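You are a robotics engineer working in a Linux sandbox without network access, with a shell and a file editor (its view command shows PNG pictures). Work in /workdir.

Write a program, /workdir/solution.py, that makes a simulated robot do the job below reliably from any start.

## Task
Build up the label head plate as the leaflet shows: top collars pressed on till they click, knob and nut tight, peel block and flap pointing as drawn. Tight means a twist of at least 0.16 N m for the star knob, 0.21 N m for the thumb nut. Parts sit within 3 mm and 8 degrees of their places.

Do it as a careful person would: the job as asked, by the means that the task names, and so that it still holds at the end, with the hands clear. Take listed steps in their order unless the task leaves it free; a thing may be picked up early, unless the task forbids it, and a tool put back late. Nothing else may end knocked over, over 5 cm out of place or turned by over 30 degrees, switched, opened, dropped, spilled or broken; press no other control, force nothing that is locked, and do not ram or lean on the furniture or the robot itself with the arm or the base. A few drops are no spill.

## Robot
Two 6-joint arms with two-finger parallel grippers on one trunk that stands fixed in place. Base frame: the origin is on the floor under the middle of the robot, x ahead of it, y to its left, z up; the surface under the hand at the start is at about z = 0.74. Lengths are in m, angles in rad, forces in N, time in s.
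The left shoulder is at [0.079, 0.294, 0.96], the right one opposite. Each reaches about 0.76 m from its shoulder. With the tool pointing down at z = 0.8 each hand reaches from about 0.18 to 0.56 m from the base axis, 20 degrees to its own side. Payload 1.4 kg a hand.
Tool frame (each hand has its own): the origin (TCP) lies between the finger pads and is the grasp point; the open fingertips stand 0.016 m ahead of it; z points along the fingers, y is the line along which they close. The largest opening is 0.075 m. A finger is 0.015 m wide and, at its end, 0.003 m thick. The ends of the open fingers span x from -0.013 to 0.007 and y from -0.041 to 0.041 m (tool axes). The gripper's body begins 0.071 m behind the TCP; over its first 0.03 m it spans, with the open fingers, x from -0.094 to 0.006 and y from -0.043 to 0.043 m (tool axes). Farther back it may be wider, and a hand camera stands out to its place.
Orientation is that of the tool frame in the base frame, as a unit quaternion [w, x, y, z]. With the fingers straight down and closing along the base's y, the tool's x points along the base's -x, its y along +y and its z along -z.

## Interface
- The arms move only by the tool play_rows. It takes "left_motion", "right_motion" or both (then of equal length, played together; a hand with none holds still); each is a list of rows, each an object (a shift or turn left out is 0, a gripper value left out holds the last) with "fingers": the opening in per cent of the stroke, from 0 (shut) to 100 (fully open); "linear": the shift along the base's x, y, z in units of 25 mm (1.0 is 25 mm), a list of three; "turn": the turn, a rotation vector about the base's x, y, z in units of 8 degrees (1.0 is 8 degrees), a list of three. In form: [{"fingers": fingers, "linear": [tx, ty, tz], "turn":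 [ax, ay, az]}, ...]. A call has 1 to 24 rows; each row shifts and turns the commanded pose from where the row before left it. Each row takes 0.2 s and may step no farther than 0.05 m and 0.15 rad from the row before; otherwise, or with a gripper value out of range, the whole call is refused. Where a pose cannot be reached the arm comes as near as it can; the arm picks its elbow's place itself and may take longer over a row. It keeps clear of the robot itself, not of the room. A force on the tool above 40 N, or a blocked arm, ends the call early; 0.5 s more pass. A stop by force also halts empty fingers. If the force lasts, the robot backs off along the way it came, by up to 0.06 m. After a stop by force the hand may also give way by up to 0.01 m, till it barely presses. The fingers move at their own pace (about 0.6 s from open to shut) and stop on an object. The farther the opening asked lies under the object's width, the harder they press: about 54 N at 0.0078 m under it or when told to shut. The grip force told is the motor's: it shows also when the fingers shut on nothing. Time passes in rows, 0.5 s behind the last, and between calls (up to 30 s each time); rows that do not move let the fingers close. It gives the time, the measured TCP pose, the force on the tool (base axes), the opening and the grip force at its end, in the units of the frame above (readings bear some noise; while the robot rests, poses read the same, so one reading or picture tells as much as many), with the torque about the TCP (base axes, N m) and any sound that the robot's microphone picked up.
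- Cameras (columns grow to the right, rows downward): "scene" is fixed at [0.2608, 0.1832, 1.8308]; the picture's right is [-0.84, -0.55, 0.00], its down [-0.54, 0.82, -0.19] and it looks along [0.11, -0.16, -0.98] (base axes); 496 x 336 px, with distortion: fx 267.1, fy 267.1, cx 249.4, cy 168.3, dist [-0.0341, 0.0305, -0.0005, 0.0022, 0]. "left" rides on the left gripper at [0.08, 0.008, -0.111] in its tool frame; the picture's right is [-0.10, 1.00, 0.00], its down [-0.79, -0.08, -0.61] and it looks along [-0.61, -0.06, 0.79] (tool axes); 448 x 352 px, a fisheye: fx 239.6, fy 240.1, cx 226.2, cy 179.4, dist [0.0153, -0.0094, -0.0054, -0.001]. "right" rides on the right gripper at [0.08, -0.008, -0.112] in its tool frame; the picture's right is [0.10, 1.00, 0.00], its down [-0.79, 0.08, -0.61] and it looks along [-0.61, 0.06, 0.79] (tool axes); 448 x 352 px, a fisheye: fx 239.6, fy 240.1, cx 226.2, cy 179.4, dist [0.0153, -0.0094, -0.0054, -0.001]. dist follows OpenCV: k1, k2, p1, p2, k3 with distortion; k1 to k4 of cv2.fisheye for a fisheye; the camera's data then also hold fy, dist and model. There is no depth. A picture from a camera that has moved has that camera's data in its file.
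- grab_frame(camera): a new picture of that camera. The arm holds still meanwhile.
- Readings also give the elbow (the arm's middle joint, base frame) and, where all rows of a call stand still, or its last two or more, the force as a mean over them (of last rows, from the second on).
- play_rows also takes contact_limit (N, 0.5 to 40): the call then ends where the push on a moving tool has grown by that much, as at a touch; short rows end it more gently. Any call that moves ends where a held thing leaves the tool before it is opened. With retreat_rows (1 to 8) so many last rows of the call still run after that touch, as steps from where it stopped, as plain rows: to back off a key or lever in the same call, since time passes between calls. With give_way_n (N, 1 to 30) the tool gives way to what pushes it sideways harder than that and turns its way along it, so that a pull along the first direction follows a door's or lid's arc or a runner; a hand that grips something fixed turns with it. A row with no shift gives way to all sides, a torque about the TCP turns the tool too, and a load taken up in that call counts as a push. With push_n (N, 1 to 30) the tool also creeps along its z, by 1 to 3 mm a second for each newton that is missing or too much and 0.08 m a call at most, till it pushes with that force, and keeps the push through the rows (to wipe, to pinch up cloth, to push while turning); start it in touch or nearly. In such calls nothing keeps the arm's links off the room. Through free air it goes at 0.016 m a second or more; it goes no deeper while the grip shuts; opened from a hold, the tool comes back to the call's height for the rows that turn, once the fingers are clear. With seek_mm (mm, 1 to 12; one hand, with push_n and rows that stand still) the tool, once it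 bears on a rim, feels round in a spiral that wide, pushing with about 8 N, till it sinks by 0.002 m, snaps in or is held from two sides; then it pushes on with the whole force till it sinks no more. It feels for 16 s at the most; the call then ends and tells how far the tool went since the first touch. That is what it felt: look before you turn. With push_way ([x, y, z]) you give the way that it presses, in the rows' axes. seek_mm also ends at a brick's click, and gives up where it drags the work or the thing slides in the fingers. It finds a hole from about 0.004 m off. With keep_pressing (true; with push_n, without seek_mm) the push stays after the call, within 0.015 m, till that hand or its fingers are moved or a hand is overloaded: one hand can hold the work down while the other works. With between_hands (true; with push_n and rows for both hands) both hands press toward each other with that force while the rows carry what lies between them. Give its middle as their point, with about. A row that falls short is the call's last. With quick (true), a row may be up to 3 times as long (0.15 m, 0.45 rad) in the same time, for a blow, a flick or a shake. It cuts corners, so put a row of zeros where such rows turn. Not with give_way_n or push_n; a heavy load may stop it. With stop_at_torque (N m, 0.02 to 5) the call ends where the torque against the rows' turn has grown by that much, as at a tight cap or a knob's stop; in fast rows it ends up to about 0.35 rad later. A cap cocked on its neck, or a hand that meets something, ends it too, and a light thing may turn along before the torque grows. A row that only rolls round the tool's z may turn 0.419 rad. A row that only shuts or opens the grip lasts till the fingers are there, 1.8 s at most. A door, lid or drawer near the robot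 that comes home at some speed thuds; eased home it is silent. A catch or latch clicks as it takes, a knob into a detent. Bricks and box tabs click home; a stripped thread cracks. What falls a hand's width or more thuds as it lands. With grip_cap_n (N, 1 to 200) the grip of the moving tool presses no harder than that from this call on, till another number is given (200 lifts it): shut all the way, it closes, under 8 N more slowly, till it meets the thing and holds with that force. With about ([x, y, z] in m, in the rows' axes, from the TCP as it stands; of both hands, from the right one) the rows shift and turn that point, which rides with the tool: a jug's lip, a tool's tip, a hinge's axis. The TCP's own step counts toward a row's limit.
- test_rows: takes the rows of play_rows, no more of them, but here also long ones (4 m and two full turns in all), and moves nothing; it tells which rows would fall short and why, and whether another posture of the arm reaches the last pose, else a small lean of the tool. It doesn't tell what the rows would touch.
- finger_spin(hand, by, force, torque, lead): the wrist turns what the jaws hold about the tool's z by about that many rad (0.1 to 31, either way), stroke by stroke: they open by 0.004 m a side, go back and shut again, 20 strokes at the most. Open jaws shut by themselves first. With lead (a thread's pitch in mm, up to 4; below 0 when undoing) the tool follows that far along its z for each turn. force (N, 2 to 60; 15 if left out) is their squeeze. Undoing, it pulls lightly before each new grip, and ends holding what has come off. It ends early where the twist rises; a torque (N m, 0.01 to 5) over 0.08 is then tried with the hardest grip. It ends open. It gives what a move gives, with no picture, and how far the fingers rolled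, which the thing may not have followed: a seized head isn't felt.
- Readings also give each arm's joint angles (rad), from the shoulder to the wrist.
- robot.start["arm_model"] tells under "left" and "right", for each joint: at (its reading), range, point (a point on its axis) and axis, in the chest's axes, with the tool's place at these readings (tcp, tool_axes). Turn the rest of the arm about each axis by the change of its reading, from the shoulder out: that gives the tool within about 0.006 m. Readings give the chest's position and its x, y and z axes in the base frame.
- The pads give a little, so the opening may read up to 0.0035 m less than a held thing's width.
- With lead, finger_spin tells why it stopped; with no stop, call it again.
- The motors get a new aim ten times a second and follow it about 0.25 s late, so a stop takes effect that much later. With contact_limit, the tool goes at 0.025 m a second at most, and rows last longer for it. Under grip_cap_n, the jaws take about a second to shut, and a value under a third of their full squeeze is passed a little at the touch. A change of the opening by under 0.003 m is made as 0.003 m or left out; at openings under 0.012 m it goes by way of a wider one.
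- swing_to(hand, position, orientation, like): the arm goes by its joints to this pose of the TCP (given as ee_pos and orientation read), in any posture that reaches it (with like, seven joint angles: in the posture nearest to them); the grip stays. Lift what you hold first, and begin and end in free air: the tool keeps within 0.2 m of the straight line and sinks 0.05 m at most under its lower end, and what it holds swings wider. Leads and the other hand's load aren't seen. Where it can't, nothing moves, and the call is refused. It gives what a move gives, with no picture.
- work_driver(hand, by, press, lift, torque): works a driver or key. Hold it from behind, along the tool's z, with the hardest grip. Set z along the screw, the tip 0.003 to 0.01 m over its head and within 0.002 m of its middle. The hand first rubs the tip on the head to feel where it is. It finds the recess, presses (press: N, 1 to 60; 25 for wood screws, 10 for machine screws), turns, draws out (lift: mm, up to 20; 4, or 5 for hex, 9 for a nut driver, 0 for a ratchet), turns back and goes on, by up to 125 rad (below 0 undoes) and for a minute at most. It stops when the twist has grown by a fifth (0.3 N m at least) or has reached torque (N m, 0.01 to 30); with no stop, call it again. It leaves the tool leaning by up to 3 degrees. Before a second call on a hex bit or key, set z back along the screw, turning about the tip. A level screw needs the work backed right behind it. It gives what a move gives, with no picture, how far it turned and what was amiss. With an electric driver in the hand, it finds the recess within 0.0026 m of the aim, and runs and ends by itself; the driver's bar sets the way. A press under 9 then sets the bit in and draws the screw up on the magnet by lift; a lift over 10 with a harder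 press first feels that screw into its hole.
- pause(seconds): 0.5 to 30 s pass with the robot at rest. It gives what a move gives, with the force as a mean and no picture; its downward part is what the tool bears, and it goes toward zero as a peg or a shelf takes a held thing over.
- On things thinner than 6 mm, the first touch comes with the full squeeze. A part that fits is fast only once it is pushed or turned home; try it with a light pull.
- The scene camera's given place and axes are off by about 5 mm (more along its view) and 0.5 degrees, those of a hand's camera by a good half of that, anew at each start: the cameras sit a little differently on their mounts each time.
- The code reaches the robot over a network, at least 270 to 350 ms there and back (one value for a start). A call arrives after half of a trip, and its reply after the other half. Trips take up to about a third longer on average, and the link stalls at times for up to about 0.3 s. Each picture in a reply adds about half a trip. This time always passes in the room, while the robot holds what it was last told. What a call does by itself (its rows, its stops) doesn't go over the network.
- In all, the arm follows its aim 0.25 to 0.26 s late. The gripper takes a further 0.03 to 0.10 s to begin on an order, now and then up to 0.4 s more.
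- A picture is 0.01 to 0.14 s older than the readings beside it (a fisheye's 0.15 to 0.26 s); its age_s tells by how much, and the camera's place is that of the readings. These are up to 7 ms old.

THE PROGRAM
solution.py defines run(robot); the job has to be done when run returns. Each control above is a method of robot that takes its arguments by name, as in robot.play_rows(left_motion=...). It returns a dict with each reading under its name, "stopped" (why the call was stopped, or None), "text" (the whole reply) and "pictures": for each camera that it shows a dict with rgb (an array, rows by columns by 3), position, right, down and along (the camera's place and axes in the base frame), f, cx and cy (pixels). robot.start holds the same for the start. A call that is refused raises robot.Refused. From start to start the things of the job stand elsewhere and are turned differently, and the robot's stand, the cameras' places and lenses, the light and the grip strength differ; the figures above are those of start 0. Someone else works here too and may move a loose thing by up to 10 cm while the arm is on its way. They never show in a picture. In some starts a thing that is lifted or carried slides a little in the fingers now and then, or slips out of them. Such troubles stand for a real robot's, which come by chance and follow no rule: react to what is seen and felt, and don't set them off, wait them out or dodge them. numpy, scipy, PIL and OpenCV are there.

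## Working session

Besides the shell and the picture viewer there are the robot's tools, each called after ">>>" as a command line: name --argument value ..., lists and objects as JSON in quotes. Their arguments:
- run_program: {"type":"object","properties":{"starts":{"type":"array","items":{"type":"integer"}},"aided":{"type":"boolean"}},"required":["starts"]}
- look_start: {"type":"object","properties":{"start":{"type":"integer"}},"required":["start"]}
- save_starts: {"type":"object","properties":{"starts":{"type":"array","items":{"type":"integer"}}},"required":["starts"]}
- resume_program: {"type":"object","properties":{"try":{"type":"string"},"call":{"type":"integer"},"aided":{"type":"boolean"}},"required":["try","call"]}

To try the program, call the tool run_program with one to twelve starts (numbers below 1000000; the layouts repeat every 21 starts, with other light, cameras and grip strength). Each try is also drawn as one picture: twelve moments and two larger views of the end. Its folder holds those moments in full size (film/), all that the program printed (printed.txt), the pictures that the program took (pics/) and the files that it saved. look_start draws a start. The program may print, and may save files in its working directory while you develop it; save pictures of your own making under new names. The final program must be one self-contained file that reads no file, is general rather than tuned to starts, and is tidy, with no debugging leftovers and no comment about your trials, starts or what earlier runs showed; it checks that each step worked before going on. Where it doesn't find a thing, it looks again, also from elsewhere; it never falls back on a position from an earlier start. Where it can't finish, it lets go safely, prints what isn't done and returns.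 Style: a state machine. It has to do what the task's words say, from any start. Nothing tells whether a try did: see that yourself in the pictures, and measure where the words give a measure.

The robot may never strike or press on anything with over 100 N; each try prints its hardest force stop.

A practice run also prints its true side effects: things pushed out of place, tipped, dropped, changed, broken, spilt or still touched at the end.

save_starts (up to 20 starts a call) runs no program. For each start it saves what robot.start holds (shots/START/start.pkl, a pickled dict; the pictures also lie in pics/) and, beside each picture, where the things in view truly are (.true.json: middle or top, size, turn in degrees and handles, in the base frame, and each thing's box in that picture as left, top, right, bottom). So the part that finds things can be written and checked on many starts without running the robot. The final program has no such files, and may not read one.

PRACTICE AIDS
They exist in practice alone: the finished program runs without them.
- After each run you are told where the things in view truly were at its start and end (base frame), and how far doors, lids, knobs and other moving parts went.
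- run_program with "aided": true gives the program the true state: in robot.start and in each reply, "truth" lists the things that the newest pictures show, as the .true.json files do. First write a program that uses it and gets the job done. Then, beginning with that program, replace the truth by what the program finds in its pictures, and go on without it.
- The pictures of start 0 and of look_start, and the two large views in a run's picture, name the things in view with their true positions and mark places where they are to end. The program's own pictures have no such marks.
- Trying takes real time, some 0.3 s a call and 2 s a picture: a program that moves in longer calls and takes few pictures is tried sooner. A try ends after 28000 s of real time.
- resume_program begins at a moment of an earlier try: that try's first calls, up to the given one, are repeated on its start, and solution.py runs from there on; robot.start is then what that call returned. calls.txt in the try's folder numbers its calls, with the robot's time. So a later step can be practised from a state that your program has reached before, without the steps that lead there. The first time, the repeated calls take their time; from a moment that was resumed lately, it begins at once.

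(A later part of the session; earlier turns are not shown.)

```bash
cd /workdir && cat src/70_plan.py src/80_skills.py
```

```text
# ----------------------------------------------------------------------------------------------
# Planning: grasps, placings, and where to pull the plate
# ----------------------------------------------------------------------------------------------

PICK_ROOM, RELEASE_ROOM, TIGHT_ROOM = 22 * MM, 12 * MM, 8 * MM
APPROACH = 55 * MM
TILTS = np.array([0, 8, 16, 22, 28, 33, 38]) * DEG
RIGHTING_TILTS = np.arange(-36, 49, 6) * DEG
EASY_REACH = 0.44
HANDLES = np.array([*((*post, 30) for post in POSTS), (*PIN, 15)]) * MM
GYRATION = 0.1


def crowding(tool, gap, obstacles):
    """The cost of the hand's nearness to other things; infinite if it would touch them."""
    solids = hand_solids(tool, gap) + [(HAND_CAMERA, tool)]
    room = min(solid.distance(pose.local(obstacles)).min(initial=1.0) for solid, pose in solids)
    return math.inf if room < 2 * MM else max(0.0, 2 - room / (5 * MM))


def rim_cost(table_map, clearances, tool, opening):
    """The cost of a fingertip near a tray's rim; infinite if the fingers would close on the rim."""
    if tool.apply(FINGER)[:, 2].min() > TRAY_RIM:
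        return 0.0
    tips = tool.apply([PAD + [0, side * (opening / 2 + 2 * MM), 0] for side in (-1, 1)])
    inner, outer = np.sort(table_map.read(clearances, tips))
    if inner < 0 and outer > -8 * MM and outer - inner > 12 * MM:
        return math.inf
    return 2.0 * (inner < 8 * MM and outer > -12 * MM)


def swing_of(arm, tool):
    """How far the hand is turned from the arm's plane, counter-clockwise."""
    return wrap(bearing(tool.R[:, 1]) - math.pi / 2 - arm.azimuth(tool.p))


def awkwardness(arm, tool):
    return (swing_of(arm, tool) / (60 * DEG)) ** 2 + angle_between(tool.R[:, 2], -UP) / (15 * DEG)


def overreach(arm, low, high):
    """The cost of working with a nearly straight arm, whose force readings and aim are poor."""
    spare = min(arm.spare(low), arm.spare(high))
    return math.inf if spare < 0 else max(0.0, 2 - spare / (16 * MM)) ** 2


class Grasp:
    """One way for an arm to take a part: the heading is relative to the part, if that is oblong."""

    def __init__(self, arm, part, grip, heading, tilt, room):
        self.arm, self.part, self.grip, self.heading, self.tilt = arm, part, grip, heading, tilt
        self.origin = part.pose
        self.opening = min(STROKE, grip.width + room)

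    def tool_at(self, pose):
        shape = self.part.shape
        tool = grip_at(pose.apply(self.grip.point), self.heading + pose.yaw * shape.oblong, self.tilt)
        return tool.raised(max(0.0, shape.underside(pose) + self.grip.clearance - tool.apply(FINGER)[:, 2].min()))

    @property
    def tool(self):
        return self.tool_at(self.part.pose)


def hand_side(shape, hold):
    """Where the hand is in the frame of a part that it holds; for an oblong part, across its length."""
    return unit(-hold.R[2] * [not shape.oblong, 1, 1] + [0, 1e-3, 0])


def grasps(bench, part, pose, cramped=False):
    """The grasps that are in reach and clear with the part at this pose, with their costs, cheapest first.
    A tipped part is best taken from the side of its top."""
    shape, tipped, options = part.shape, pose.lean > TIPPED, []
    point = at_height(pose.apply([shape.middle]), shape.underside(pose))[0]
    obstacles, grips = bench.obstacles(point, part), {0: GRIPS[shape]}
    if tipped:
        obstacles = np.r_[obstacles, bench.ground(point)]
        grips = {skew: tipped_grip(shape, pose, skew) for skew in (range(-75, 91, 15) if cramped else [0])}
    for arm, (skew, grip) in itertools.product(bench.arms, grips.items()):
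        headings = grip.headings
        if headings is None:
            headings = arm.azimuth(point) + np.arange(-90, 91, 15) * DEG
        if arm.calibrated and arm.radius(point) < 0.7 and grip.width + TIGHT_ROOM < STROKE:
            options += [(abs(skew) / 5, Grasp(arm, part, grip, heading, tilt, TIGHT_ROOM if cramped else PICK_ROOM))
                        for heading in headings for tilt in (RIGHTING_TILTS if tipped else TILTS)]
    rated, clearances = [], bench.map.clearances(bench.plate.pose)
    for cost, grasp in options:
        tool = grasp.tool_at(pose)
        cost += overreach(grasp.arm, tool, tool.raised(APPROACH)) / 2
        if cost < math.inf:
            cost += awkwardness(grasp.arm, tool) + crowding(tool, grasp.opening, obstacles)
            cost += rim_cost(bench.map, clearances, tool, grasp.opening)
            upper = hand_side(shape, tool.inverse() @ pose)[2]
            cost += max(0.0, math.acos(abs(upper) if shape.reversible else upper) - 40 * DEG) / (3 * DEG)
            rated.append((cost, grasp))
    rated = sorted((item for item in rated if item[0] < math.inf), key=lambda item: item[0])
    return rated if rated or cramped else grasps(bench, part, pose, True)


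def best_placing(bench, arm, part, hold, step):
    """The cost and the yaw of the best way to fit the part, held as `hold` in the tool's frame."""
    plate = bench.plate.pose
    obstacles = bench.obstacles(plate.apply(step.place + UP * step.seat), part)
    tools = [(plate @ step.on_plate(step.rest, yaw) @ hold.inverse(), yaw) for yaw in step.yaws]
    best = math.inf, None
    for cost, tool, yaw in sorted(((awkwardness(arm, tool), tool, yaw) for tool, yaw in tools), key=lambda item: item[0]):
        if cost < best[0]:
            cost += 1.5 * overreach(arm, tool, tool.raised(hover_height(step) - step.rest))
        if cost < best[0]:
            cost += crowding(tool, GRIPS[part.shape].width + RELEASE_ROOM, obstacles)
            best = min(best, (cost, yaw), key=lambda item: item[0])
    return best


def hover_height(step):
    return max(step.entries[0] + 20 * MM, 70 * MM)


def best_grasp(bench, part, pose, step, shunned=()):
    """The cost of the best grasp with which the part goes straight to its place, and that grasp."""
    best = math.inf, None
    for cost, grasp in grasps(bench, part, pose):
        cost += 1.5 * sum(abs(wrap(grasp.heading - heading, math.pi)) < 25 * DEG for heading in shunned)
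        if cost < best[0] and grasp.arm.radius(bench.plate.pose.apply(step.place)) < 0.62:
            cost += best_placing(bench, grasp.arm, part, grasp.tool_at(pose).inverse() @ pose, step)[0]
            best = min(best, (cost, grasp), key=lambda item: item[0])
    return best


def free_points(bench, arm, part, step):
    """Points on the bare table with room for the part, the handiest for this arm and the step first."""
    points = bench.map.points.reshape(*TableMap.CELLS, 3)[::5, ::5].reshape(-1, 3)
    room = np.minimum(bench.map.read(bench.map.clearances(bench.plate.pose), points),
                      PLATE.prisms[0].distance(at_height(bench.plate.pose.local(points), -MM)))
    for other in bench.loose():
        room = np.minimum(room, np.linalg.norm(points - other.pose.apply(other.shape.middle), axis=1) - other.shape.radius)
    goal = bench.plate.pose.apply(step.place)
    fitter = min(bench.arms, key=lambda each: each.radius(goal))
    points = points[(room > np.linalg.norm(part.shape.corners - part.shape.middle, axis=1).max() + 20 * MM)
                    & (points[:, 0] > 0.24) & (arm.radius(points) < 0.56) & (fitter.radius(points) < 0.56)]
    cost = np.abs(fitter.radius(points) - 0.36) + np.abs(arm.radius(points) - 0.4) + 0.2 * np.linalg.norm(points - goal, axis=1)
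    return points[np.argsort(cost)][:90:3]


def withdrawn(tool):
    """The pose in which a hand that lies on its side has drawn its lower finger from under a part."""
    return tool.shifted(-55 * MM * tool.R[2, 1] * tool.R[:, 1] * [1, 1, 0])


def resting_pose(bench, arm, part, step, gap, tipped):
    """A pose on the bare table at which the arm can leave the held part, as upright as the hand allows."""
    shape, hold = part.shape, part.variable.value
    side = hand_side(shape, hold)
    axis, away = unit(np.cross(side, UP)), angle_between(side, UP)
    leans = np.arange(0, away + DEG, 4 * DEG)
    if shape.reversible and side[2] < 0:
        leans = np.arange(math.pi, away - DEG, -4 * DEG)
    spots = [(point, np.r_[bench.obstacles(point), bench.ground(point)]) for point in free_points(bench, arm, part, step)]
    for lean, (point, obstacles) in itertools.product(leans[np.abs(away - leans) < 62 * DEG], spots):
        rated = []
        for yaw in np.arange(0, 360, 30) * DEG:
            pose = shape.lying(rotation(UP * yaw) @ rotation(axis * lean), point)
            tool = pose @ hold.inverse()
            lift = max(0.0, TABLE - tool.apply(FINGER + [0, gap / 2, 0])[:, 2].min(),
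                       TABLE - tool.apply((FINGER + [0, gap / 2, 0]) * [1, -1, 1])[:, 2].min())
            pose, tool = pose.raised(lift), tool.raised(lift)
            if overreach(arm, tool, tool.raised(APPROACH)) < 2:
                nearness = max(crowding(each, gap + RELEASE_ROOM, obstacles) for each in (tool, withdrawn(tool)))
                rated.append((awkwardness(arm, tool) / 2 + nearness, pose))
        rated = sorted((item for item in rated if item[0] < math.inf), key=lambda item: item[0])
        rated = [(cost + best_grasp(bench, part, shape.lying(rotation(UP * pose.yaw), point), step)[0], pose)
                 for cost, pose in rated[:None if shape.oblong else 1]]
        cost, pose = min(rated, key=lambda item: item[0], default=(math.inf, None))
        if pose and (tipped or cost < math.inf):
            return pose
    return None


def placed(states, points):
    """Points of the plate's frame on the table, for plate states (x, y, yaw) of any batch shape."""
    turn = np.exp(1j * states[..., 2:])
    flat = states[..., :1] + 1j * states[..., 1:2] + turn * (points[:, 0] + 1j * points[:, 1])
    return np.stack([flat.real, flat.imag, np.zeros(flat.shape)], axis=-1)


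def pulled(states, handle, shifts):
    """The plate's states after its handle is shifted a little; friction makes its middle trail behind."""
    before = placed(states, handle[None])[..., 0, :2]
    lever = before - states[..., :2]
    turn = (lever[..., 0] * shifts[..., 1] - lever[..., 1] * shifts[..., 0]) / (GYRATION ** 2 + handle @ handle)
    turned = np.concatenate([np.zeros(shifts.shape), (states[..., 2] + turn)[..., None]], axis=-1)
    turned[..., :2] = before + shifts - placed(turned, handle[None])[..., 0, :2]
    return turned


def toil(bench, steps, states):
    """How hard the steps are with the plate in each of these states."""
    total = 0.0
    for step in steps:
        places = placed(states, (step.place + GRIPS[step.shape].point * (not step.any_yaw))[None])[..., 0, :]
        parts = bench.loose(step.shape)
        strict = step.twist or step.shape in (PEEL_BLOCK, FLAP)
        costs = []
        for arm in bench.arms:
            stretch = np.maximum(arm.radius(places) - EASY_REACH + 0.02 * bool(step.twist), 0.0)
            fetching = np.mean([np.clip(15 * (arm.radius(part.pose.p) - 0.53), 0, 2) for part in parts] or [0])
            costs.append(stretch * (100 if strict else 6) + np.maximum(stretch - 0.09, 0.0) * 100 + fetching)
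        total = total + np.min(costs, axis=0) + 100 * np.maximum((0.29 if strict else 0.275) - places[..., 0], 0.0)
    return total


def plate_state(bench):
    return np.array([*bench.plate.pose.p[:2], bench.plate.pose.yaw])


class Leeway:
    """The room that the plate has on the table."""

    OUTLINE = np.r_[PLATE.prisms[0].rim[::5], PLATE.prisms[0].top]

    def __init__(self, bench):
        self.map, self.grid = bench.map, bench.map.clearances(bench.plate.pose)
        for part in bench.loose():
            away = np.linalg.norm((self.map.points - part.pose.p)[:, :2], axis=1) - part.shape.radius
            self.grid = np.minimum(self.grid, away.reshape(TableMap.CELLS))
        self.at_first = self.map.read(self.grid, placed(plate_state(bench), self.OUTLINE))

    def room(self, states):
        """The least clearance in each state; a point that is tight from the first only counts if it gets tighter."""
        room = self.map.read(self.grid, placed(states, self.OUTLINE))
        return np.where(room < self.at_first - 4 * MM, room, np.inf).min(axis=-1)


def best_pull(bench, steps, last):
    """The arm, handle and shift of a pull that is worth its while, alone or with one more after it; or None."""
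    start, leeway = plate_state(bench)[None], Leeway(bench)
    handles = HANDLES if any(step.shape is PEEL_BLOCK for step in steps) else HANDLES[:len(POSTS)]
    ways = np.array([direction(angle)[:2] for angle in np.arange(0, 360, 15) * DEG]) * 0.015

    def pulls(states):
        """All clear straight pulls from the states: origin, arm, handle, shift, effort and the new state."""
        for (side, arm), (number, handle) in itertools.product(enumerate(bench.arms), enumerate(handles[:, :2])):
            now, shifts = np.repeat(states, len(ways), axis=0), np.tile(ways, (len(states), 1))
            origins, room = np.repeat(np.arange(len(states)), len(ways)), np.full(len(now), 30 * MM)
            for count in range(1, 25):
                grip = placed(now, handle[None])[:, 0]
                now = pulled(now, handle, shifts)
                room = np.minimum(room, leeway.room(now))
                clear = (room > 7 * MM) & (arm.radius(grip) < 0.56) & (grip[:, 0] > 0.26)
                now, shifts, origins, room = now[clear], shifts[clear], origins[clear], room[clear]
                if count % 2 == 0:
                    effort = 1 + 0.03 * count + (30 * MM - room) / (15 * MM)
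                    yield np.c_[origins, np.full((len(now), 2), [side, number]), shifts * count, effort, now]

    first = np.vstack(list(pulls(start)))
    if not len(first):
        return None
    costs = first[:, 5] + toil(bench, steps, first[:, 6:])
    first, costs = first[np.argsort(first[:, 5])], costs[np.argsort(first[:, 5])]
    _, distinct = np.unique(np.round(first[:, 6:] / [0.025, 0.025, 0.15]), axis=0, return_index=True)
    second = np.vstack(list(pulls(first[distinct, 6:])))
    origins = distinct[second[:, 0].astype(int)]
    if not last:
        np.minimum.at(costs, origins, first[origins, 5] + 0.5 + second[:, 5] + toil(bench, steps, second[:, 6:]))
    if costs.min() > toil(bench, steps, start)[0] - 0.5:
        return None
    _, side, number, *shift = first[costs.argmin(), :5]
    return bench.arms[int(side)], handles[int(number)], np.array([*shift, 0.0])


# ----------------------------------------------------------------------------------------------
# Skills
# ----------------------------------------------------------------------------------------------

DRAG_FORCE, DRAG_GAIN = 8.0, 0.13 / MM
POST_OPENING = 55 * MM
ENTERED = 3.5 * MM
WIDTH_LEEWAY = 3.5 * MM
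LEAST_SQUEEZE = 10.0
SEATED_TWIST = 0.2
FIRM_TWIST = 0.5


def drag_plate(bench, arm, handle, shift):
    """Takes the plate by a post and slides it, stretch by stretch, for as long as its way looks clear."""
    plate, leeway = bench.plate, Leeway(bench)

    def least_tilt(point):
        return next((tilt for tilt in TILTS for tool in [grip_at(point, arm.azimuth(point), tilt)]
                     if overreach(arm, tool, tool.raised(APPROACH)) < 1), TILTS[-1])

    def tool_at(share):
        point = origin + shift * share
        return grip_at(point, arm.azimuth(point), np.interp(share, [0, 1], tilts))

    def state_with_post_at(point):
        state, step = plate_state(bench), (point - plate.pose.apply(handle))[:2] / 10
        for _ in range(10):
            state = pulled(state, handle[:2], step)
        return state

    origin = plate.pose.apply(handle)
    tilts = [least_tilt(origin), least_tilt(origin + shift)]
    bench.use(arm)
    arm.travel(tool_at(0).raised(APPROACH), POST_OPENING)
    if not bench.observe(arm, plate).seen[plate] or np.linalg.norm(plate.pose.apply(handle) - origin) > 10 * MM:
        return
    origin = plate.pose.apply(handle)
    arm.slide(tool_at(0), 0.015)
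    arm.set_gap(0.0)
    force = unit(shift) * DRAG_FORCE
    for share in [*np.linspace(0, 1, 1 + math.ceil(np.linalg.norm(shift) / 0.05))[1:], 1, 1]:
        goal = origin + shift * share
        if arm.gap < 4 * MM or leeway.room(state_with_post_at(goal)) < 0:
            break
        arm.slide(arm.straining(tool_at(share), force), 0.012, heed=0.0)
        state = state_with_post_at(arm.pose.apply(PAD))
        plate.put(Pose.level([*state[:2], PLATE_TOP], state[2]), spread(5, 0.5, 0.1, 4))
        bench.observe(arm, plate)
        miss = (goal - arm.pose.apply(PAD)) * [1, 1, 0]
        force += miss * DRAG_GAIN
        if (share == 1 and miss @ unit(shift) < 6 * MM) or np.linalg.norm(force) > 2.5 * DRAG_FORCE:
            break
    arm.relax()
    arm.set_gap(POST_OPENING)
    arm.slide(arm.pose.raised(APPROACH), 0.015)
    plate.loosen(spread(4, 0, 0, 2))


class Hold:
    """A part in an arm's fingers, on its way to the place of a step."""

    def __init__(self, bench, grasp, step):
        self.bench, self.arm, self.part, self.grip, self.step = bench, grasp.arm, grasp.part, grasp.grip, step
        self.tipped, self.width = grasp.origin.lean > TIPPED, grasp.grip.width
        self.yaw = 0.0
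        self.attempts = 0

    @property
    def firm(self):
        return abs(self.arm.gap - self.width) < WIDTH_LEEWAY and self.arm.squeeze > LEAST_SQUEEZE

    @property
    def height(self):
        """How high the part's underside is over the plate."""
        return self.bench.plate.pose.local(self.part.pose.apply(self.grip.point * [1, 1, 0]))[2]

    def tool_for(self, pose):
        return pose @ self.part.variable.value.inverse()

    def tool(self, height, turn=0.0):
        """The tool's pose that has the part upright at this height over its place."""
        return self.tool_for(self.bench.plate.pose @ self.step.on_plate(height, self.yaw + turn))

    def close(self):
        """Shuts the fingers, which centre the part between them; tells whether they hold it."""
        self.arm.set_gap(0.0)
        if self.tipped and self.arm.gap > 5 * MM:
            self.width = self.arm.gap
        if self.firm:
            self.part.attach(self.arm)
            self.part.loosen(np.array([0.5 * MM, 3 * MM, 0.5 * MM, 1 * DEG, 0.7 * DEG, 1 * DEG]))
            held = self.part.variable.value
            self.part.constrain(held.shifted(held.apply(self.grip.point) * [0, -1, 0]),
                                np.array([np.inf, 0.3 * MM, np.inf, np.inf, np.inf, np.inf]))
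        return self.firm

    def adopt_post(self):
        """Whether the part is on its post already; if so, it keeps its turn as far as the step allows."""
        step, pose = self.step, self.bench.plate.pose.inverse() @ self.part.pose
        self.yaw = min(step.yaws, key=lambda yaw: abs(wrap(yaw - pose.yaw)))
        return (not self.tipped and np.linalg.norm((pose.p - step.place)[:2]) < 4 * MM
                and self.height < step.entries[0] - ENTERED and abs(wrap(self.yaw - pose.yaw)) < 20 * DEG)

    def open(self):
        self.arm.relax()
        self.arm.set_gap(self.width + RELEASE_ROOM)

    def look(self):
        """Follows the part and the plate; tells whether the plate is where it is believed to be."""
        return self.bench.observe(self.arm, self.bench.plate, self.part).seen[self.bench.plate] is not False

    def hover(self, height):
        """Brings the part to rest right over its place, in two ever shorter moves."""
        for above, pace in ((9 * MM, 0.006), (5 * MM, 0.002)):
            self.arm.slide(self.tool(height + above), pace, heed=0.5)
            self.look()

    def wriggle(self, start, end, radius, push=0.0):
        """Lowers the part in small circles, so that it finds its post, and ends with the given push."""
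        heights = np.r_[np.arange(start, end, -0.6 * MM), np.full(round(1.5 * push), end)]
        forces = np.interp(range(len(heights)), [0.4 * len(heights), 0.8 * len(heights)], [0.0, push])
        poses = []
        for row, (height, force) in enumerate(zip(heights, forces)):
            swing = radius * min(1.0, (len(heights) - 1 - row) / 2)
            turn = swing / (23 * MM) * math.sin(0.86 * row) * self.step.square
            pose = self.tool(height, turn).shifted(direction(1.26 * row) * swing)
            poses.append(self.arm.straining(pose, -UP * force))
        self.arm.follow(poses + poses[-1:] * SETTLING_ROWS, heed=0.0)

    def touches(self, height):
        """Takes in that the part's underside bears on something at this height."""
        def on_plate():
            return self.bench.plate.pose.inverse() @ self.part.pose

        self.bench.belief.fuse(on_plate, self.part.inputs | self.bench.plate.inputs,
                               on_plate().raised(height - self.height), np.diag([0, 0, (1.0 * MM) ** -2, 0, 0, 0]))

    def press(self):
        """Pushes the part down ever harder; tells whether it clicked."""
        arm, tool, heard = self.arm, self.tool(self.step.seat), len(self.arm.sounds)
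        for force in (8, 16, 21, 26, 30, 34):
            reply = arm.slide(arm.straining(tool, -UP * force), 0.012, heed=0.0)
            if reply["stopped"] or "snap" in arm.sounds[heard:]:
                break
        arm.relax()
        return "snap" in arm.sounds[heard:]

    def free_turn(self, way):
        """How far the hand can turn the part about its post, counter-clockwise for a way of 1."""
        obstacles = self.bench.obstacles(self.tool(self.step.seat).p - UP * 10 * MM, self.part)
        for turn in np.arange(10, 200, 10) * DEG:
            tool = self.tool(self.step.rest, way * turn)
            if (abs(swing_of(self.arm, tool)) > 95 * DEG or not self.arm.reaches(tool)
                    or crowding(tool, self.width + RELEASE_ROOM, obstacles) == math.inf):
                return turn - 10 * DEG
        return turn

    def screw(self, height, angle):
        """Turns the part clockwise down its thread until the twist rises; gives the angle that it went."""
        arm, before = self.arm, self.arm.pose
        way = eased(lambda share: self.tool(height - MM - share * angle / math.tau * THREAD_PITCH, -share * angle))
        arm.follow(way + way[-1:] * 2, heed=0.0, stop_at_torque=0.35)
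        went = angle / 2 + wrap(-bearing((arm.pose.R @ before.R.T)[:, 0]) - angle / 2)
        self.yaw -= went
        return went

    def resists_pull(self):
        """Whether the part stays down under a light pull."""
        start, before = self.arm.pose, self.height
        self.arm.slide(start.raised(15 * MM), 0.006, heed=0.0)
        stays = self.height < before + 6 * MM
        if stays:
            self.arm.slide(start, 0.006, heed=0.0)
        return stays

    def tighten(self):
        """Twists on in small steps, till the twist is firm or grows no more; gives the greatest twist."""
        arm, twists = self.arm, [abs(self.arm.moment[2])]
        while max(twists) < FIRM_TWIST and (len(twists) < 5 or twists[-1] > max(twists[:-3]) + 0.03):
            arm.follow([arm.target.nudged(np.r_[0, 0, 0, -2 * DEG * UP])] * 3, heed=0.0)
            twists.append(abs(arm.moment[2]))
            self.yaw -= 2 * DEG
        return max(twists)
```

```bash
cd /workdir && cat src/90_job.py; cat dev/harness.py dev/e_all.py dev/e_rec.py dev/e_views.py; cat dev/ts2.sh dev/ts3.sh; ls dev
```

```text
# ----------------------------------------------------------------------------------------------
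# The job as a state machine: each state has a method of its name that returns the next state
# ----------------------------------------------------------------------------------------------

State = enum.Enum("State", "FIND_PLATE CALIBRATE SURVEY ARRANGE CHOOSE SEARCH PICK LIFT CARRY SET_DOWN INSERT SEAT "
                           "PRESS ENGAGE REGRIP TURN TIGHTEN RELEASE VERIFY LOST GIVE_UP FINISH")

VISITS_PER_STEP = {State.SEARCH: 10, State.SET_DOWN: 8, State.INSERT: 20, State.SEAT: 20, State.ENGAGE: 8, State.PRESS: 5,
                   State.REGRIP: 45, State.TURN: 45, State.TIGHTEN: 30, State.CHOOSE: 24, State.PICK: 20, State.CARRY: 16}
SEARCH_TURNS = [-25, 0, 25]
ATTEMPTS_PER_HOLD = 4
MOST_PULLS = 7
SWEEP = [(30, 0.48), (55, 0.5), (45, 0.3), (0, 0.27), (5, 0.48), (-25, 0.48), (-45, 0.33)]
PLATE_VIEWS = [(0.32, 0, 0), (0.27, 55, 0), (0.27, -55, 0), (0.25, 0, 20), (0.26, 0, -10)]


class Job:
    def __init__(self, robot):
        self.robot = robot
        self.bench = Bench(robot)
        self.steps = list(LEAFLET)
        self.visits = collections.Counter()
        self.surveyed = self.plate_trusted = False
        self.pulls = 0
        self.arranged_at = None
        self.last_seen = None
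        self.grasp = self.hold = None
        self.shunned = []
        self.thread_height = 0.0

    @property
    def step(self):
        return self.steps[0]

    def run(self, state=State.FIND_PLATE):
        while state is not State.FINISH:
            self.visits[state] += 1
            if state is not State.GIVE_UP and self.visits[state] > VISITS_PER_STEP.get(state, 12):
                state = State.GIVE_UP
            try:
                state = getattr(self, state.name.lower())()
            except self.robot.Refused as refusal:
                print("refused:", refusal)
                state = State.FINISH if state is State.GIVE_UP else State.GIVE_UP
        self.finish()

    def sweep(self):
        """Pictures of the table from place to place, with the points that they aim at."""
        for arm in self.bench.arms:
            for angle, radius in SWEEP:
                point = arm.base + radius * direction(arm.inward * angle * DEG) + UP * TABLE
                view = self.bench.look_at(arm, point)
                if view:
                    yield view, point

    def find_plate(self):
        bench, plate = self.bench, self.bench.plate
        arms = sorted(bench.arms, key=lambda arm: arm.radius(plate.pose.p)) if plate.found else []
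        views = itertools.chain((bench.look_at(arm, plate.pose.p) for arm in ([self.hold.arm] if self.hold else arms)),
                                (view for view, _ in self.sweep()))
        if not any(view and view.seen[plate] for view in views):
            return State.FIND_PLATE if self.visits[State.FIND_PLATE] < 2 else State.GIVE_UP
        if self.hold:
            self.plate_trusted = True
            return State.CARRY
        return State.ARRANGE if self.surveyed else State.CALIBRATE

    def calibrate(self):
        """Looks at the plate from many sides, which tells how each arm's readings are off."""
        bench = self.bench
        for arm in sorted(bench.arms, key=lambda arm: arm.parked):
            views = [bench.look_at(arm, bench.plate.pose.p, distance, roll * DEG, tilt * DEG)
                     for distance, roll, tilt in PLATE_VIEWS]
            for view in views:
                if view and view.seen[bench.plate]:
                    bench.map.add(view)
        return State.CHOOSE if self.surveyed else State.SURVEY

    def survey(self):
        for view, point in self.sweep():
            self.bench.take_stock(view, point, 0.2)
        self.surveyed = True
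        return State.ARRANGE

    def arrange(self):
        """Slides the plate to where the hands reach all of its posts."""
        pull = self.pulls < MOST_PULLS and best_pull(self.bench, self.steps, self.pulls >= MOST_PULLS - 2)
        if pull:
            self.pulls += 1
            drag_plate(self.bench, *pull)
            return State.FIND_PLATE
        moved, self.pulls, self.arranged_at = self.pulls, 0, self.bench.plate.pose
        return State.CALIBRATE if moved else State.CHOOSE

    def choose(self):
        """Picks the part and the grasp for the next step; failing that, one for moving the part nearer."""
        bench, parts = self.bench, self.bench.loose(self.step.shape)
        if np.abs(bench.plate.pose.apply(PLATE.corners) - self.arranged_at.apply(PLATE.corners)).max() > 25 * MM:
            return State.ARRANGE
        options = [(200 + cost, grasp) for part in parts for cost, grasp in grasps(bench, part, part.pose)[:1]]
        options += [best_grasp(bench, part, part.pose, self.step, self.shunned) for part in parts if part.pose.lean < TIPPED]
        options = [(cost + 300 * (bench.stands(grasp.part) and not bench.on_plate(grasp.origin.p)), grasp)
                   for cost, grasp in options if grasp]
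        self.grasp = min(options, key=lambda option: option[0], default=(0, None))[1]
        return State.PICK if self.grasp else State.SEARCH

    def search(self):
        """Looks for the next step's part where it was last seen, then all over the table."""
        bench, shape, turn = self.bench, self.step.shape, SEARCH_TURNS[self.visits[State.SEARCH] % 3]
        for part in bench.loose(shape):
            part.found = bool(grasps(bench, part, part.pose))
        known = len(bench.loose(shape))
        if self.last_seen is not None and bench.recover(shape, self.last_seen, turn):
            return State.CHOOSE
        for view, point in self.sweep():
            for _, pose in bench.strays([view], shape, point, 0.2)[:1]:
                bench.recover(shape, at_height(pose.p[None], TABLE)[0], turn)
            if len(bench.loose(shape)) <= known:
                bench.take_stock(view, point, 0.2)
            if len(bench.loose(shape)) > known:
                break
        return State.CHOOSE

    def pick(self):
        bench, grasp, arm, expected = self.bench, self.grasp, self.grasp.arm, self.grasp.origin
        self.last_seen = expected.apply(grasp.grip.point) * [1, 1, 0] + UP * TABLE
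        bench.use(arm)
        arm.travel(grasp.tool.raised(APPROACH), grasp.opening)
        if bench.stands(grasp.part):
            bench.take_stock(bench.observe(arm), self.last_seen, 0.13)
            found = [part for part in bench.loose(self.step.shape) if np.linalg.norm(part.pose.p - expected.p) < 12 * MM
                     and (not part.shape.oblong or abs(wrap(part.pose.yaw - expected.yaw)) < 15 * DEG)]
            if not found:
                return State.CHOOSE
            grasp.part = found[0]
        else:
            bench.observe(arm, grasp.part)
        hold = Hold(bench, grasp, self.step)
        if self.approach() and hold.close():
            self.hold = hold
            return State.SEAT if hold.adopt_post() else State.LIFT
        self.shunned.append(grasp.heading)
        grasp.part.found = False
        arm.set_gap(grasp.opening)
        arm.slide(arm.pose.raised(APPROACH), 0.015)
        return State.SEARCH

    def approach(self):
        """Lowers the open fingers round the part, as long as it shows where it should be."""
        grasp, arm = self.grasp, self.grasp.arm
        for above in (22 * MM, 0.0):
            arm.slide(grasp.tool.raised(above), 0.012)
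            if self.bench.observe(arm, grasp.part).seen[grasp.part] is False:
                return False
        if np.linalg.norm(arm.pose.p - grasp.tool.p) > 2 * MM:
            arm.slide(grasp.tool)
        return True

    def lift(self):
        hold = self.hold
        hold.arm.slide(hold.arm.pose.raised(APPROACH), 0.015)
        if not hold.firm:
            return State.LOST
        self.bench.observe(hold.arm, hold.part)
        return State.SET_DOWN if hold.tipped else State.CARRY

    def carry(self):
        hold, arm, step = self.hold, self.hold.arm, self.step
        cost, yaw = best_placing(self.bench, arm, hold.part, hold.part.variable.value, step)
        if yaw is None:
            return State.SET_DOWN
        hold.yaw = yaw
        if step.twist:
            hold.yaw += min(hold.free_turn(1), 50 * DEG)
        arm.travel(hold.tool(hover_height(step)))
        if not hold.firm:
            return State.LOST
        trusted, self.plate_trusted = self.plate_trusted, False
        return State.INSERT if hold.look() or trusted else State.FIND_PLATE

    def set_down(self):
        """Leaves the part on the table, upright or nearer to it, where it can be taken in a better way."""
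        hold, arm, part = self.hold, self.hold.arm, self.hold.part
        pose = resting_pose(self.bench, arm, part, self.step, arm.gap, hold.tipped) or self.grasp.origin
        arm.travel(hold.tool_for(pose).raised(APPROACH))
        if not hold.firm:
            return State.LOST
        self.bench.observe(arm, part)
        arm.slide(hold.tool_for(pose).raised(-3 * MM), 0.008, heed=0.0)
        if not hold.firm:
            return State.LOST
        hold.open()
        part.put(Pose.level([*part.pose.p[:2], pose.p[2]], part.pose.yaw), spread(3, 0.4, 0.1, 3))
        part.found, self.hold, self.last_seen = not hold.tipped, None, at_height(pose.p[None], TABLE)[0]
        back = withdrawn(arm.target)
        arm.follow(line(arm.target, back, 0.006) + [back] + line(back, back.raised(APPROACH), 0.015))
        return State.CHOOSE if part.found else State.SEARCH

    def insert(self):
        """Threads the part onto each post that it meets; each new attempt feels about more widely."""
        hold, step = self.hold, self.step
        attempt = hold.attempts
        if attempt == ATTEMPTS_PER_HOLD:
            return State.SET_DOWN
        hold.attempts += 1
        for top in step.entries:
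            if hold.height < top - ENTERED:
                continue
            hold.hover(top)
            if not hold.firm:
                return State.LOST
            hold.wriggle(top + 3 * MM, top - 8 * MM, (1.2 + 0.6 * attempt) * MM,
                         5.0 if step.clicks else min(4.0, 1.5 * attempt))
            if hold.height > top - ENTERED and step.rest < top - ENTERED:
                hold.touches(top - 0.5 * MM)
                return State.INSERT if hold.firm else State.LOST
        return State.SEAT

    def seat(self):
        """Slides the part down its post."""
        hold, step = self.hold, self.step
        if hold.height > step.rest + 3 * MM:
            hold.arm.slide(hold.tool(step.rest - 4 * MM), 0.004, heed=0.0)
        for push in (4.0, 9.0):
            if hold.height > step.rest + 2.5 * MM:
                hold.wriggle(step.rest, step.rest - 4 * MM, 1.5 * MM, push)
                hold.look()
        if not hold.firm:
            return State.LOST
        if hold.height > step.rest + 4 * MM:
            hold.arm.slide(hold.tool(hover_height(step)), 0.008)
            return State.INSERT if hold.look() else State.FIND_PLATE
        return State.ENGAGE if step.twist else State.PRESS if step.clicks else State.RELEASE

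    def press(self):
        hold = self.hold
        if hold.press():
            return State.RELEASE
        if not hold.firm:
            return State.LOST
        if self.visits[State.PRESS] > 1 and hold.resists_pull():
            return State.RELEASE
        hold.look()
        return State.PRESS

    def engage(self):
        """Starts the thread, and tries it with a light pull before the fingers let go."""
        hold, step = self.hold, self.step
        went = hold.screw(step.rest - 4 * MM, hold.free_turn(-1))
        if hold.resists_pull():
            self.thread_height = step.rest - went / math.tau * THREAD_PITCH
            return State.REGRIP
        if not hold.firm:
            return State.LOST
        hold.arm.slide(hold.tool(hover_height(step)), 0.008)
        return State.CARRY

    def regrip(self):
        """Lets go, turns back, and takes the threaded part from straight above."""
        bench, hold, step = self.bench, self.hold, self.step
        arm, part = hold.arm, hold.part
        hold.open()
        axis = bench.plate.pose @ step.on_plate(self.thread_height, hold.yaw)
        point = axis.apply(hold.grip.point)
        part.put(grip_at(point, arm.azimuth(point)).inverse() @ axis, np.zeros(6), arm)
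        hold.yaw += hold.free_turn(1)
        goal, held = hold.tool(self.thread_height), part.variable.value
        part.put(step.on_plate(self.thread_height, hold.yaw), np.zeros(6), bench.plate)
        turn = swing_of(arm, goal) - swing_of(arm, arm.target)
        start, rest = arm.target, (arm.target.turned(point, turn)).twist_to(goal)
        way = eased(lambda share: start.turned(point, turn * share).nudged(rest * share))
        arm.follow(way + way[-1:] * 3, heed=0.3)
        bench.observe(arm, bench.plate)
        part.put(held, np.zeros(6), arm)
        if np.linalg.norm(hold.tool(self.thread_height).p - arm.pose.p) > 2.5 * MM:
            arm.slide(hold.tool(self.thread_height), heed=0.3)
        arm.set_gap(0.0)
        return State.TURN if hold.firm else State.LOST

    def turn(self):
        hold = self.hold
        room = hold.free_turn(-1)
        went = hold.screw(self.thread_height, room)
        self.thread_height = max(self.step.seat, self.thread_height - went / math.tau * THREAD_PITCH)
        return State.TIGHTEN if went < room - 10 * DEG or abs(hold.arm.moment[2]) > SEATED_TWIST else State.REGRIP

    def tighten(self):
        """Ends the turning once the part is near its seat and takes well over the twist that is asked."""
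        twist = self.hold.tighten()
        if twist > self.step.twist + 0.15 and self.thread_height < self.step.seat + 2.5 * MM:
            return State.RELEASE
        return State.TURN if twist < SEATED_TWIST and self.hold.free_turn(-1) > 45 * DEG else State.REGRIP

    def release(self):
        hold, step = self.hold, self.step
        hold.open()
        hold.part.put(step.on_plate(step.seat, hold.yaw), np.zeros(6), self.bench.plate)
        self.hold = None
        hold.arm.slide(hold.arm.pose.raised(hover_height(step) - step.seat + 15 * MM), 0.015)
        return State.VERIFY

    def verify(self):
        """Looks whether the part sits at its place, if need be from several sides."""
        bench, step, arm, part = self.bench, self.step, self.grasp.arm, self.grasp.part
        place = bench.plate.pose.apply(step.place + UP * step.seat)
        views = itertools.chain([bench.observe(arm, bench.plate)], (bench.look_at(arm, place, 0.22, roll * DEG, 15 * DEG)
                                                      for roll in (45, -45, 0)))
        if any(view and bench.sits(view, part, step) for view in views):
            self.steps.pop(0)
            self.visits.clear()
            self.shunned, self.last_seen = [], None
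            return State.CHOOSE if self.steps else State.FINISH
        part.found, part.parent, self.last_seen = False, None, place
        return State.SEARCH

    def lost(self):
        """The part has left the fingers."""
        arm, part, width = self.hold.arm, self.hold.part, self.hold.width
        self.last_seen = arm.pose.p * [1, 1, 0] + UP * TABLE
        part.found, part.parent, self.hold = False, None, None
        arm.travel(arm.pose.raised(max(0.0, TRAVEL_HEIGHT - arm.pose.p[2])), width + RELEASE_ROOM)
        return State.SEARCH

    def give_up(self):
        """Leaves a held part on its thread, or else on the table."""
        hold = self.hold
        if hold and hold.firm and not (hold.height < self.step.entries[0] - MM and self.visits[State.SEAT]):
            self.set_down()
        elif hold:
            hold.open()
        return State.FINISH

    def finish(self):
        for arm in self.bench.arms:
            arm.park()
        if self.steps:
            print("not done:", ", ".join(step.shape.name for step in self.steps))


def run(robot):
    Job(robot).run()


# ---- dev harness
import pickle, io, time, traceback, zlib, base64
np.set_printoptions(precision=1, suppress=True, linewidth=170)
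FITS = []; SNAPS = {}; LINES = []
U = np.array([1e3, 1e3, 1e3, 57.3, 57.3, 57.3])
SHN = {'label head plate': PLATE, 'wipe-down flap': FLAP, **{s.name: s for s in GRIPS}}
class Rec:
    def __init__(s, robot):
        s.r = robot; s.log = [('start', {}, robot.start)]; s.start = robot.start; s.Refused = robot.Refused; s.truth = robot.start.get('truth'); s.t = 0; s.base = 0
    def __getattr__(s, n):
        f = getattr(s.r, n)
        def g(**k):
            r = f(**k); s.log.append((n, k, r)); s.t = r.get('t', s.t)
            if n == 'grab_frame': s.truth = r.get('truth')
            if r.get('stopped') and 'stop_at_torque' not in k: say('  STOPPED', r['stopped'][:150])
            if r.get('heard'): say('  heard', r['heard'])
            return r
        return g
    def save(s):
        pickle.dump(s.log, open('log.pkl', 'wb')); pickle.dump(FITS, open('fits.pkl', 'wb')); pickle.dump(SNAPS, open('snaps.pkl', 'wb'))
        open('trace.txt', 'w').write('\n'.join(LINES) + '\n')
REC = None
def say(*a):
    LINES.append('%4d %4.0f ' % (REC.base + len(REC.log) - 1, REC.t) + ' '.join(str(x) for x in a))
def true_pose(t):
    sh = SHN[t['name']]; y = t['yaw'] * DEG; c = np.array(t['centre'], float)
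    c[2] = PLATE_TOP if sh is PLATE else c[2] - sh.height / 2
    return Pose.level(c - direction(y) * {FLAP: .0193, PEEL_BLOCK: .0353}.get(sh, 0), y)
def err(th):
    c = [(true_pose(t), t) for t in (REC.truth or []) if SHN.get(t['name']) is th.shape]
    if not c: return ''
    p, t = min(c, key=lambda x: np.linalg.norm(x[0].p - th.pose.p))
    return 'err%s yaw%.1f lean%.0f/%s' % ((th.pose.p - p.p) * 1e3, wrap(th.pose.yaw - p.yaw, th.shape.period or 1e-9) / DEG, th.pose.lean / DEG, t.get('tilt'))
_fit = Fit.__init__; LASTFIT = {}
def _fit2(self, view, shape, *a, **k):
    _fit(self, view, shape, *a, **k); LASTFIT.setdefault(shape, []).append(self)
Fit.__init__ = _fit2
def keep(f):
    if f.count >= 12 and hasattr(f, 'edges'): FITS.append((REC.base + len(REC.log) - 1, f.shape.name, f.view.project(f.pose.apply(f.points)), f.edges, f.strong, f.quality))
def fs(sh):
    F = LASTFIT.get(sh, [])[:2]
    for f in F[-1:]: keep(f)
    return '/'.join('n%d%s q%.2f s%.1f' % (f.count, '(%d)' % f.expected if f.expected > f.count + 3 else '', f.quality, f.surprise) + (' c%.1f' % f.colour_miss if sh is not PLATE and f.count >= 12 else '') for f in F)
def wrapm(cls, name, after):
    f = getattr(cls, name)
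    def g(self, *a, **k):
        r = f(self, *a, **k); after(self, r, *a, **k); return r
    setattr(cls, name, g)
def _obs(b, v, arm, *things):
    say('  see', arm.side[0], ' | '.join('%s %s %s %s' % (t.shape.name[:5], str(s)[0], fs(t.shape), err(t)) for t, s in v.seen.items())); LASTFIT.clear()
wrapm(Bench, 'observe', _obs); FUSED = [0]
wrapm(Fit, 'fuse_into', lambda f, r, th: FUSED.__setitem__(0, th.variable.value.p[2]))
def _stock(b, r, v, c, rad):
    say('  stock', ' '.join(p.shape.name[:2] + p.shape.name[-2:] for p in b.loose()))
    if REC.truth:
        for p in b.loose():
            c = [np.linalg.norm((true_pose(t).p - p.pose.p)[:2]) for t in REC.truth if SHN.get(t['name']) is p.shape]
            if c and .03 < min(c) and np.linalg.norm((p.pose.p - v.camera.p)[:2]) < .2: say('    odd', p.shape.name, p.pose.p * 1e3, err(p))
    LASTFIT.clear()
wrapm(Bench, 'take_stock', _stock)
def _sits(b, r, v, part, step):
    f = LASTFIT[part.shape][-1]; LASTFIT[part.shape] = [f]
    say('  sits', r, fs(part.shape), 'share %.2f' % f.share, 'z%.1f' % (FUSED[0] * 1e3 - step.seat * 1e3), err(part)); LASTFIT.clear()
wrapm(Bench, 'sits', _sits)
def _strays(b, r, views, shape, c, rad):
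    LASTFIT.clear(); say('  strays', len(views), ' '.join('%.2f%s l%.0f' % (q, p.apply(shape.middle) * 1e3, p.lean / DEG) for q, p in r[:2]))
wrapm(Bench, 'strays', _strays)
def rel(h):
    q = h.bench.plate.pose.inverse() @ h.part.pose
    return 'at%s lean%.1f yaw%.1f gap%.1f' % ((q.p - h.step.place) * 1e3, q.lean / DEG, wrap(q.yaw - h.yaw) / DEG, h.arm.gap * 1e3)
def frc(h):
    r = [x[2] for x in REC.log if x[0] != 'grab_frame'][-1]; return 'F%s M%.2f' % (np.array(r[h.arm.side + '_ft_force']), h.arm.moment[2])
for n in 'hover wriggle press screw resists_pull tighten touches'.split():
    wrapm(Hold, n, lambda h, r, *a, n=n, **k: say(' ', n, '' if r is None else round(float(r), 2), rel(h), frc(h)))
wrapm(Hold, 'close', lambda h, r: say('  close', r, 'gap%.1f' % (h.arm.gap * 1e3), h.part.variable.value.apply(h.grip.point) * 1e3 if r else ''))
_drag = drag_plate
def drag_plate(b, arm, h, sh):
    p = b.plate.pose; _drag(b, arm, h, sh); say('  drag', arm.side, h * 1e3, sh * 1e3, p.p * 1e3, round(p.yaw / DEG), '->', b.plate.pose.p * 1e3, round(b.plate.pose.yaw / DEG))
SHARED = [PLATE, *GRIPS, *GRIPS.values(), *LEAFLET, *State]
class Pk(pickle.Pickler):
    def persistent_id(s, o):
        if o is REC: return 'robot'
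        if type(o).__name__ in ('Shape', 'Grip', 'Step', 'State'): return next((i for i, x in enumerate(SHARED) if x is o), None)
    def reducer_override(s, o):
        if isinstance(o, type) and globals().get(o.__name__) is o: return eval, ('__import__("builtins")._G["%s"]' % o.__name__,)
        if type(o).__name__ == 'TableMap': return type(o), (), {'bare': o.bare}
        return NotImplemented
class Un(pickle.Unpickler):
    def persistent_load(s, i): return REC if i == 'robot' else SHARED[i]
import builtins; builtins._G = globals()
def snap(job, state):
    f = io.BytesIO(); Pk(f).dump((job, state)); return zlib.compress(f.getvalue())
def unsnap(b): return Un(io.BytesIO(zlib.decompress(b))).load()
DEPTH = [0]
def wrap_state(st):
    name = st.name.lower(); f = getattr(Job, name)
    def g(job):
        if st.name not in ('TURN', 'REGRIP') or job.visits[st] % 4 == 1:
            try: SNAPS[(REC.base + len(REC.log) - 1, st.name)] = snap(job, st)
            except Exception as e: say('snap failed', repr(e))
        x = ''
        if st is State.PICK: x = '%s tilt%.0f swing%.0f %s' % (job.grasp.arm.side, job.grasp.tilt / DEG, swing_of(job.grasp.arm, job.grasp.tool) / DEG, job.grasp.part.pose.p * 1e3)
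        say(st.name, job.step.shape.name if job.steps else '', job.visits[st], x); t = time.process_time()
        if st.name in ('GIVE_UP',) or (st.name == 'LOST' and not globals().get('ORDER')): print(LINES[-1])
        r = f(job)
        if time.process_time() - t > 8: say('  cpu %.0f' % (time.process_time() - t))
        if job.steps and len(job.steps) <= STOP_AT: return State.FINISH
        return r
    setattr(Job, name, g)
for st in State: wrap_state(st)
STOP_AT = 0; RESUME = None
def main(r):
    if RESUME:
        r.base, b = RESUME; job, st = unsnap(base64.b64decode(b)); job.visits[st] -= 1; job.run(st)
    else: Job(r).run()
def run(robot):
    global REC
    REC = Rec(robot); t = time.time()
    try: main(REC)
    except Exception: say(traceback.format_exc()); print('CRASH', LINES[-1][-200:])
    finally: REC.save(); print('calls', len(REC.log), 'pics', sum(x[0] == 'grab_frame' for x in REC.log), 't', REC.t, 'real %.0f' % (time.time() - t))
STOP_AT = 0
ORDER = [3, 6, 11, 13, 14, 12, 9, 0, 10]
def main(r):
    job = Job(r); b = job.bench; st = State.FIND_PLATE
    while st is not State.CHOOSE: job.visits[st] += 1; st = getattr(job, st.name.lower())()
    rng = np.random.default_rng(int(abs(b.plate.pose.p[0]) * 1e5))
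    def things(): return r.grab_frame(camera='scene')['truth']
    def until_carry(st):
        while st not in (State.CARRY, State.SEAT, State.GIVE_UP):
            job.visits[st] += 1
            if job.visits[st] > (5 if st is State.SEARCH else 8): return False
            st = getattr(job, st.name.lower())()
        return st is not State.GIVE_UP
    def nearest(p): return min((x for x in things() if SHN.get(x['name']) is job.step.shape), key=lambda x: np.linalg.norm(x['centre'] - p), default=None)
    for k in ORDER:
        job.steps = [LEAFLET[k]]; job.hold = job.last_seen = None; job.visits.clear(); job.shunned = []
        if not until_carry(State.CHOOSE): continue
        h = job.hold; arm = h.arm; home = job.grasp.origin
        goal = b.plate.pose.apply(job.step.place); start = arm.pose
        for _ in range(80):
            p = start.p + (goal - start.p) * rng.uniform(0.15, 0.95); p[2] = TRAVEL_HEIGHT - 0.01
            t = Pose(start.R, p).turned(p, arm.azimuth(p) - arm.azimuth(start.p))
            t = t.nudged(np.r_[0, 0, 0, direction(rng.uniform(0, 6.3)) * rng.uniform(35, 60) * DEG])
            if arm.reaches(t) and arm.radius(p) < 0.5: break
        else: t = start.raised(TRAVEL_HEIGHT - start.p[2])
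        arm.travel(t); at = arm.pose.p
        arm.set_gap(STROKE); r.pause(seconds=1.0); x = nearest(at); t0 = r.t; job.visits.clear()
        say('DROP', job.step.shape.name, 'from', at * 1e3, 'to', x and np.array(x['centre']) * 1e3, 'tilt', x and x['tilt'], 'on plate', x and bool(b.on_plate(np.array(x['centre']))))
        ok = until_carry(State.LOST); x = nearest(job.hold.arm.pose.p) if ok else None
        say('RESULT', job.step.shape.name, ok, x and x['tilt'], 'time', round(r.t - t0), 'setdowns', job.visits[State.SET_DOWN], 'searches', job.visits[State.SEARCH])
        if job.hold:
            keep_ = resting_pose; globals()['resting_pose'] = lambda *a: None; job.grasp.origin = home
            if job.hold.tool_for(home) and job.hold.arm.reaches(job.hold.tool_for(home).raised(APPROACH)): job.set_down(); globals()['resting_pose'] = keep_
            else: globals()['resting_pose'] = keep_; job.set_down()
    job.steps = []; job.finish()
ORDER = [13, 11, 6, 12, 14, 3]; REPS = [6, 4, 3, 3, 2, 2]
def main(r):
    job = Job(r); b = job.bench; st = State.FIND_PLATE
    while st is not State.CHOOSE: job.visits[st] += 1; st = getattr(job, st.name.lower())()
    rng = np.random.default_rng(int(abs(b.plate.pose.p[0]) * 1e5))
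    def things(): return r.grab_frame(camera='scene')['truth']
    def nearest(p): return min((x for x in things() if SHN.get(x['name']) is sh), key=lambda x: np.linalg.norm(x['centre'] - p), default=None)
    for k, reps in zip(ORDER, REPS):
        job.steps = [LEAFLET[k]]; job.hold = job.last_seen = None; job.visits.clear(); job.shunned = []; sh = job.step.shape
        if job.choose() is not State.PICK or job.pick() is not State.LIFT or job.lift() is not State.CARRY: continue
        arm = job.hold.arm; part = job.hold.part; part.found, part.parent, job.hold = False, None, None
        for rep in range(reps):
            pts = free_points(b, arm, part, job.step); pts = pts[(arm.radius(pts) > .3) & (arm.radius(pts) < .48)]
            for _ in range(80):
                p = pts[rng.integers(min(8, len(pts)))] if len(pts) and rng.random() < .6 else b.plate.pose.p + np.r_[rng.normal(0, .04, 2), 0]
                p = p.copy(); p[2] = TABLE + (.11 if b.on_plate(p) else .085)
                t = Pose.tool(p, arm.azimuth(p)).nudged(np.r_[0, 0, 0, direction(rng.uniform(0, 6.3)) * rng.uniform(30, 50) * DEG])
                if arm.reaches(t) and arm.reaches(t.raised(.04)) and arm.radius(p) < 0.48: break
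            else: break
            arm.travel(t); at = arm.pose.p; arm.set_gap(STROKE); r.pause(seconds=1.0); x = nearest(at)
            if not x: break
            tp = [t for t in things() if 'plate' in t['name']]; off = (b.plate.pose.p - true_pose(tp[0]).p) * [1, 1, 0] if tp else 0
            c = np.array(x['centre']) + off; arm = min(b.arms, key=lambda a: a.radius(c))
            say('DROP', sh.name, c * 1e3, x['tilt'])
            if arm.radius(c) > .58 or c[2] < .7: break
            aim = c * [1, 1, 0] + UP * TABLE + np.r_[rng.normal(0, .03, 2), 0]; views = []
            for pt, d, roll, tilt in [(aim, .22, 0, 0), (aim, .22, 65, 0), (aim, .22, -65, 0), (c, .25, -60, 30), (c, .25, 0, 30), (c, .25, 60, 30)]:
                v = b.look_at(arm, pt, d, roll * DEG, tilt * DEG); views.append(v and (len(REC.log) - 1, v.joints))
            job.dropped = (k, x, b.arms.index(arm), views, aim, off); SNAPS[(len(REC.log) - 1, 'DROP')] = snap(job, State.SEARCH)
            if rep == reps - 1: break
            got = False; obs = b.obstacles(c - UP * .01)
            hs = [x['yaw'] * DEG, x['yaw'] * DEG + math.pi] if sh.oblong else arm.azimuth(c) + np.arange(-90, 90, 15) * DEG
            tools = [grip_at(c + UP * 2 * MM, h, tl) for h in hs for tl in (0, .25, .5)]
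            tools = [(crowding(t, .06, obs) + rim_cost(b.map, b.map.clearances(b.plate.pose), t, .06) + awkwardness(arm, t), n, t) for n, t in enumerate(tools) if arm.reaches(t) and arm.reaches(t.raised(APPROACH))]
            for cost, _, t in sorted(tools)[:1]:
                if cost < 99:
                    arm.travel(t.raised(APPROACH), .06); arm.slide(t, .012); arm.set_gap(0); arm.slide(t.raised(APPROACH)); got = arm.gap > 4 * MM
            if not got: break
    job.steps = []; job.finish()
python dev/t_s2.py 0 "$@" > tmp/s0.txt & python dev/t_s2.py 1 "$@" > tmp/s1.txt; wait; cat tmp/s0.txt tmp/s1.txt | sort -k2 | awk '$1!~/^\++$/{print} {n[$1]++} END{for(k in n) printf "%s:%d ",k,n[k]; print ""}'
python dev/t_s3.py 0 "$@" > tmp/s0.txt & python dev/t_s3.py 1 "$@" > tmp/s1.txt; wait; cat tmp/s0.txt tmp/s1.txt | sort
base.py
batch.py
batch2.py
bias.py
cal1.py
cal2.py
cal3.py
dropset.py
e_all.py
e_cal.py
e_drop.py
e_rec.py
e_survey.py
e_t.py
e_views.py
e_x.py
fing.py
harness.py
lib.py
ov.py
parts1.py
parts2.py
pf.py
posts.py
posts2.py
recset.py
replay.py
shapecal.py
snapset.py
sum.py
t_ekf.py
t_hand.py
t_parts.py
t_pl.py
t_plan.py
t_plate.py
t_right.py
t_s2.py
t_s3.py
t_slip.py
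t_stray.py
tr.sh
ts.sh
ts2.sh
ts3.sh
v2.py
v3.py
v_stray.py
x_common.py
```

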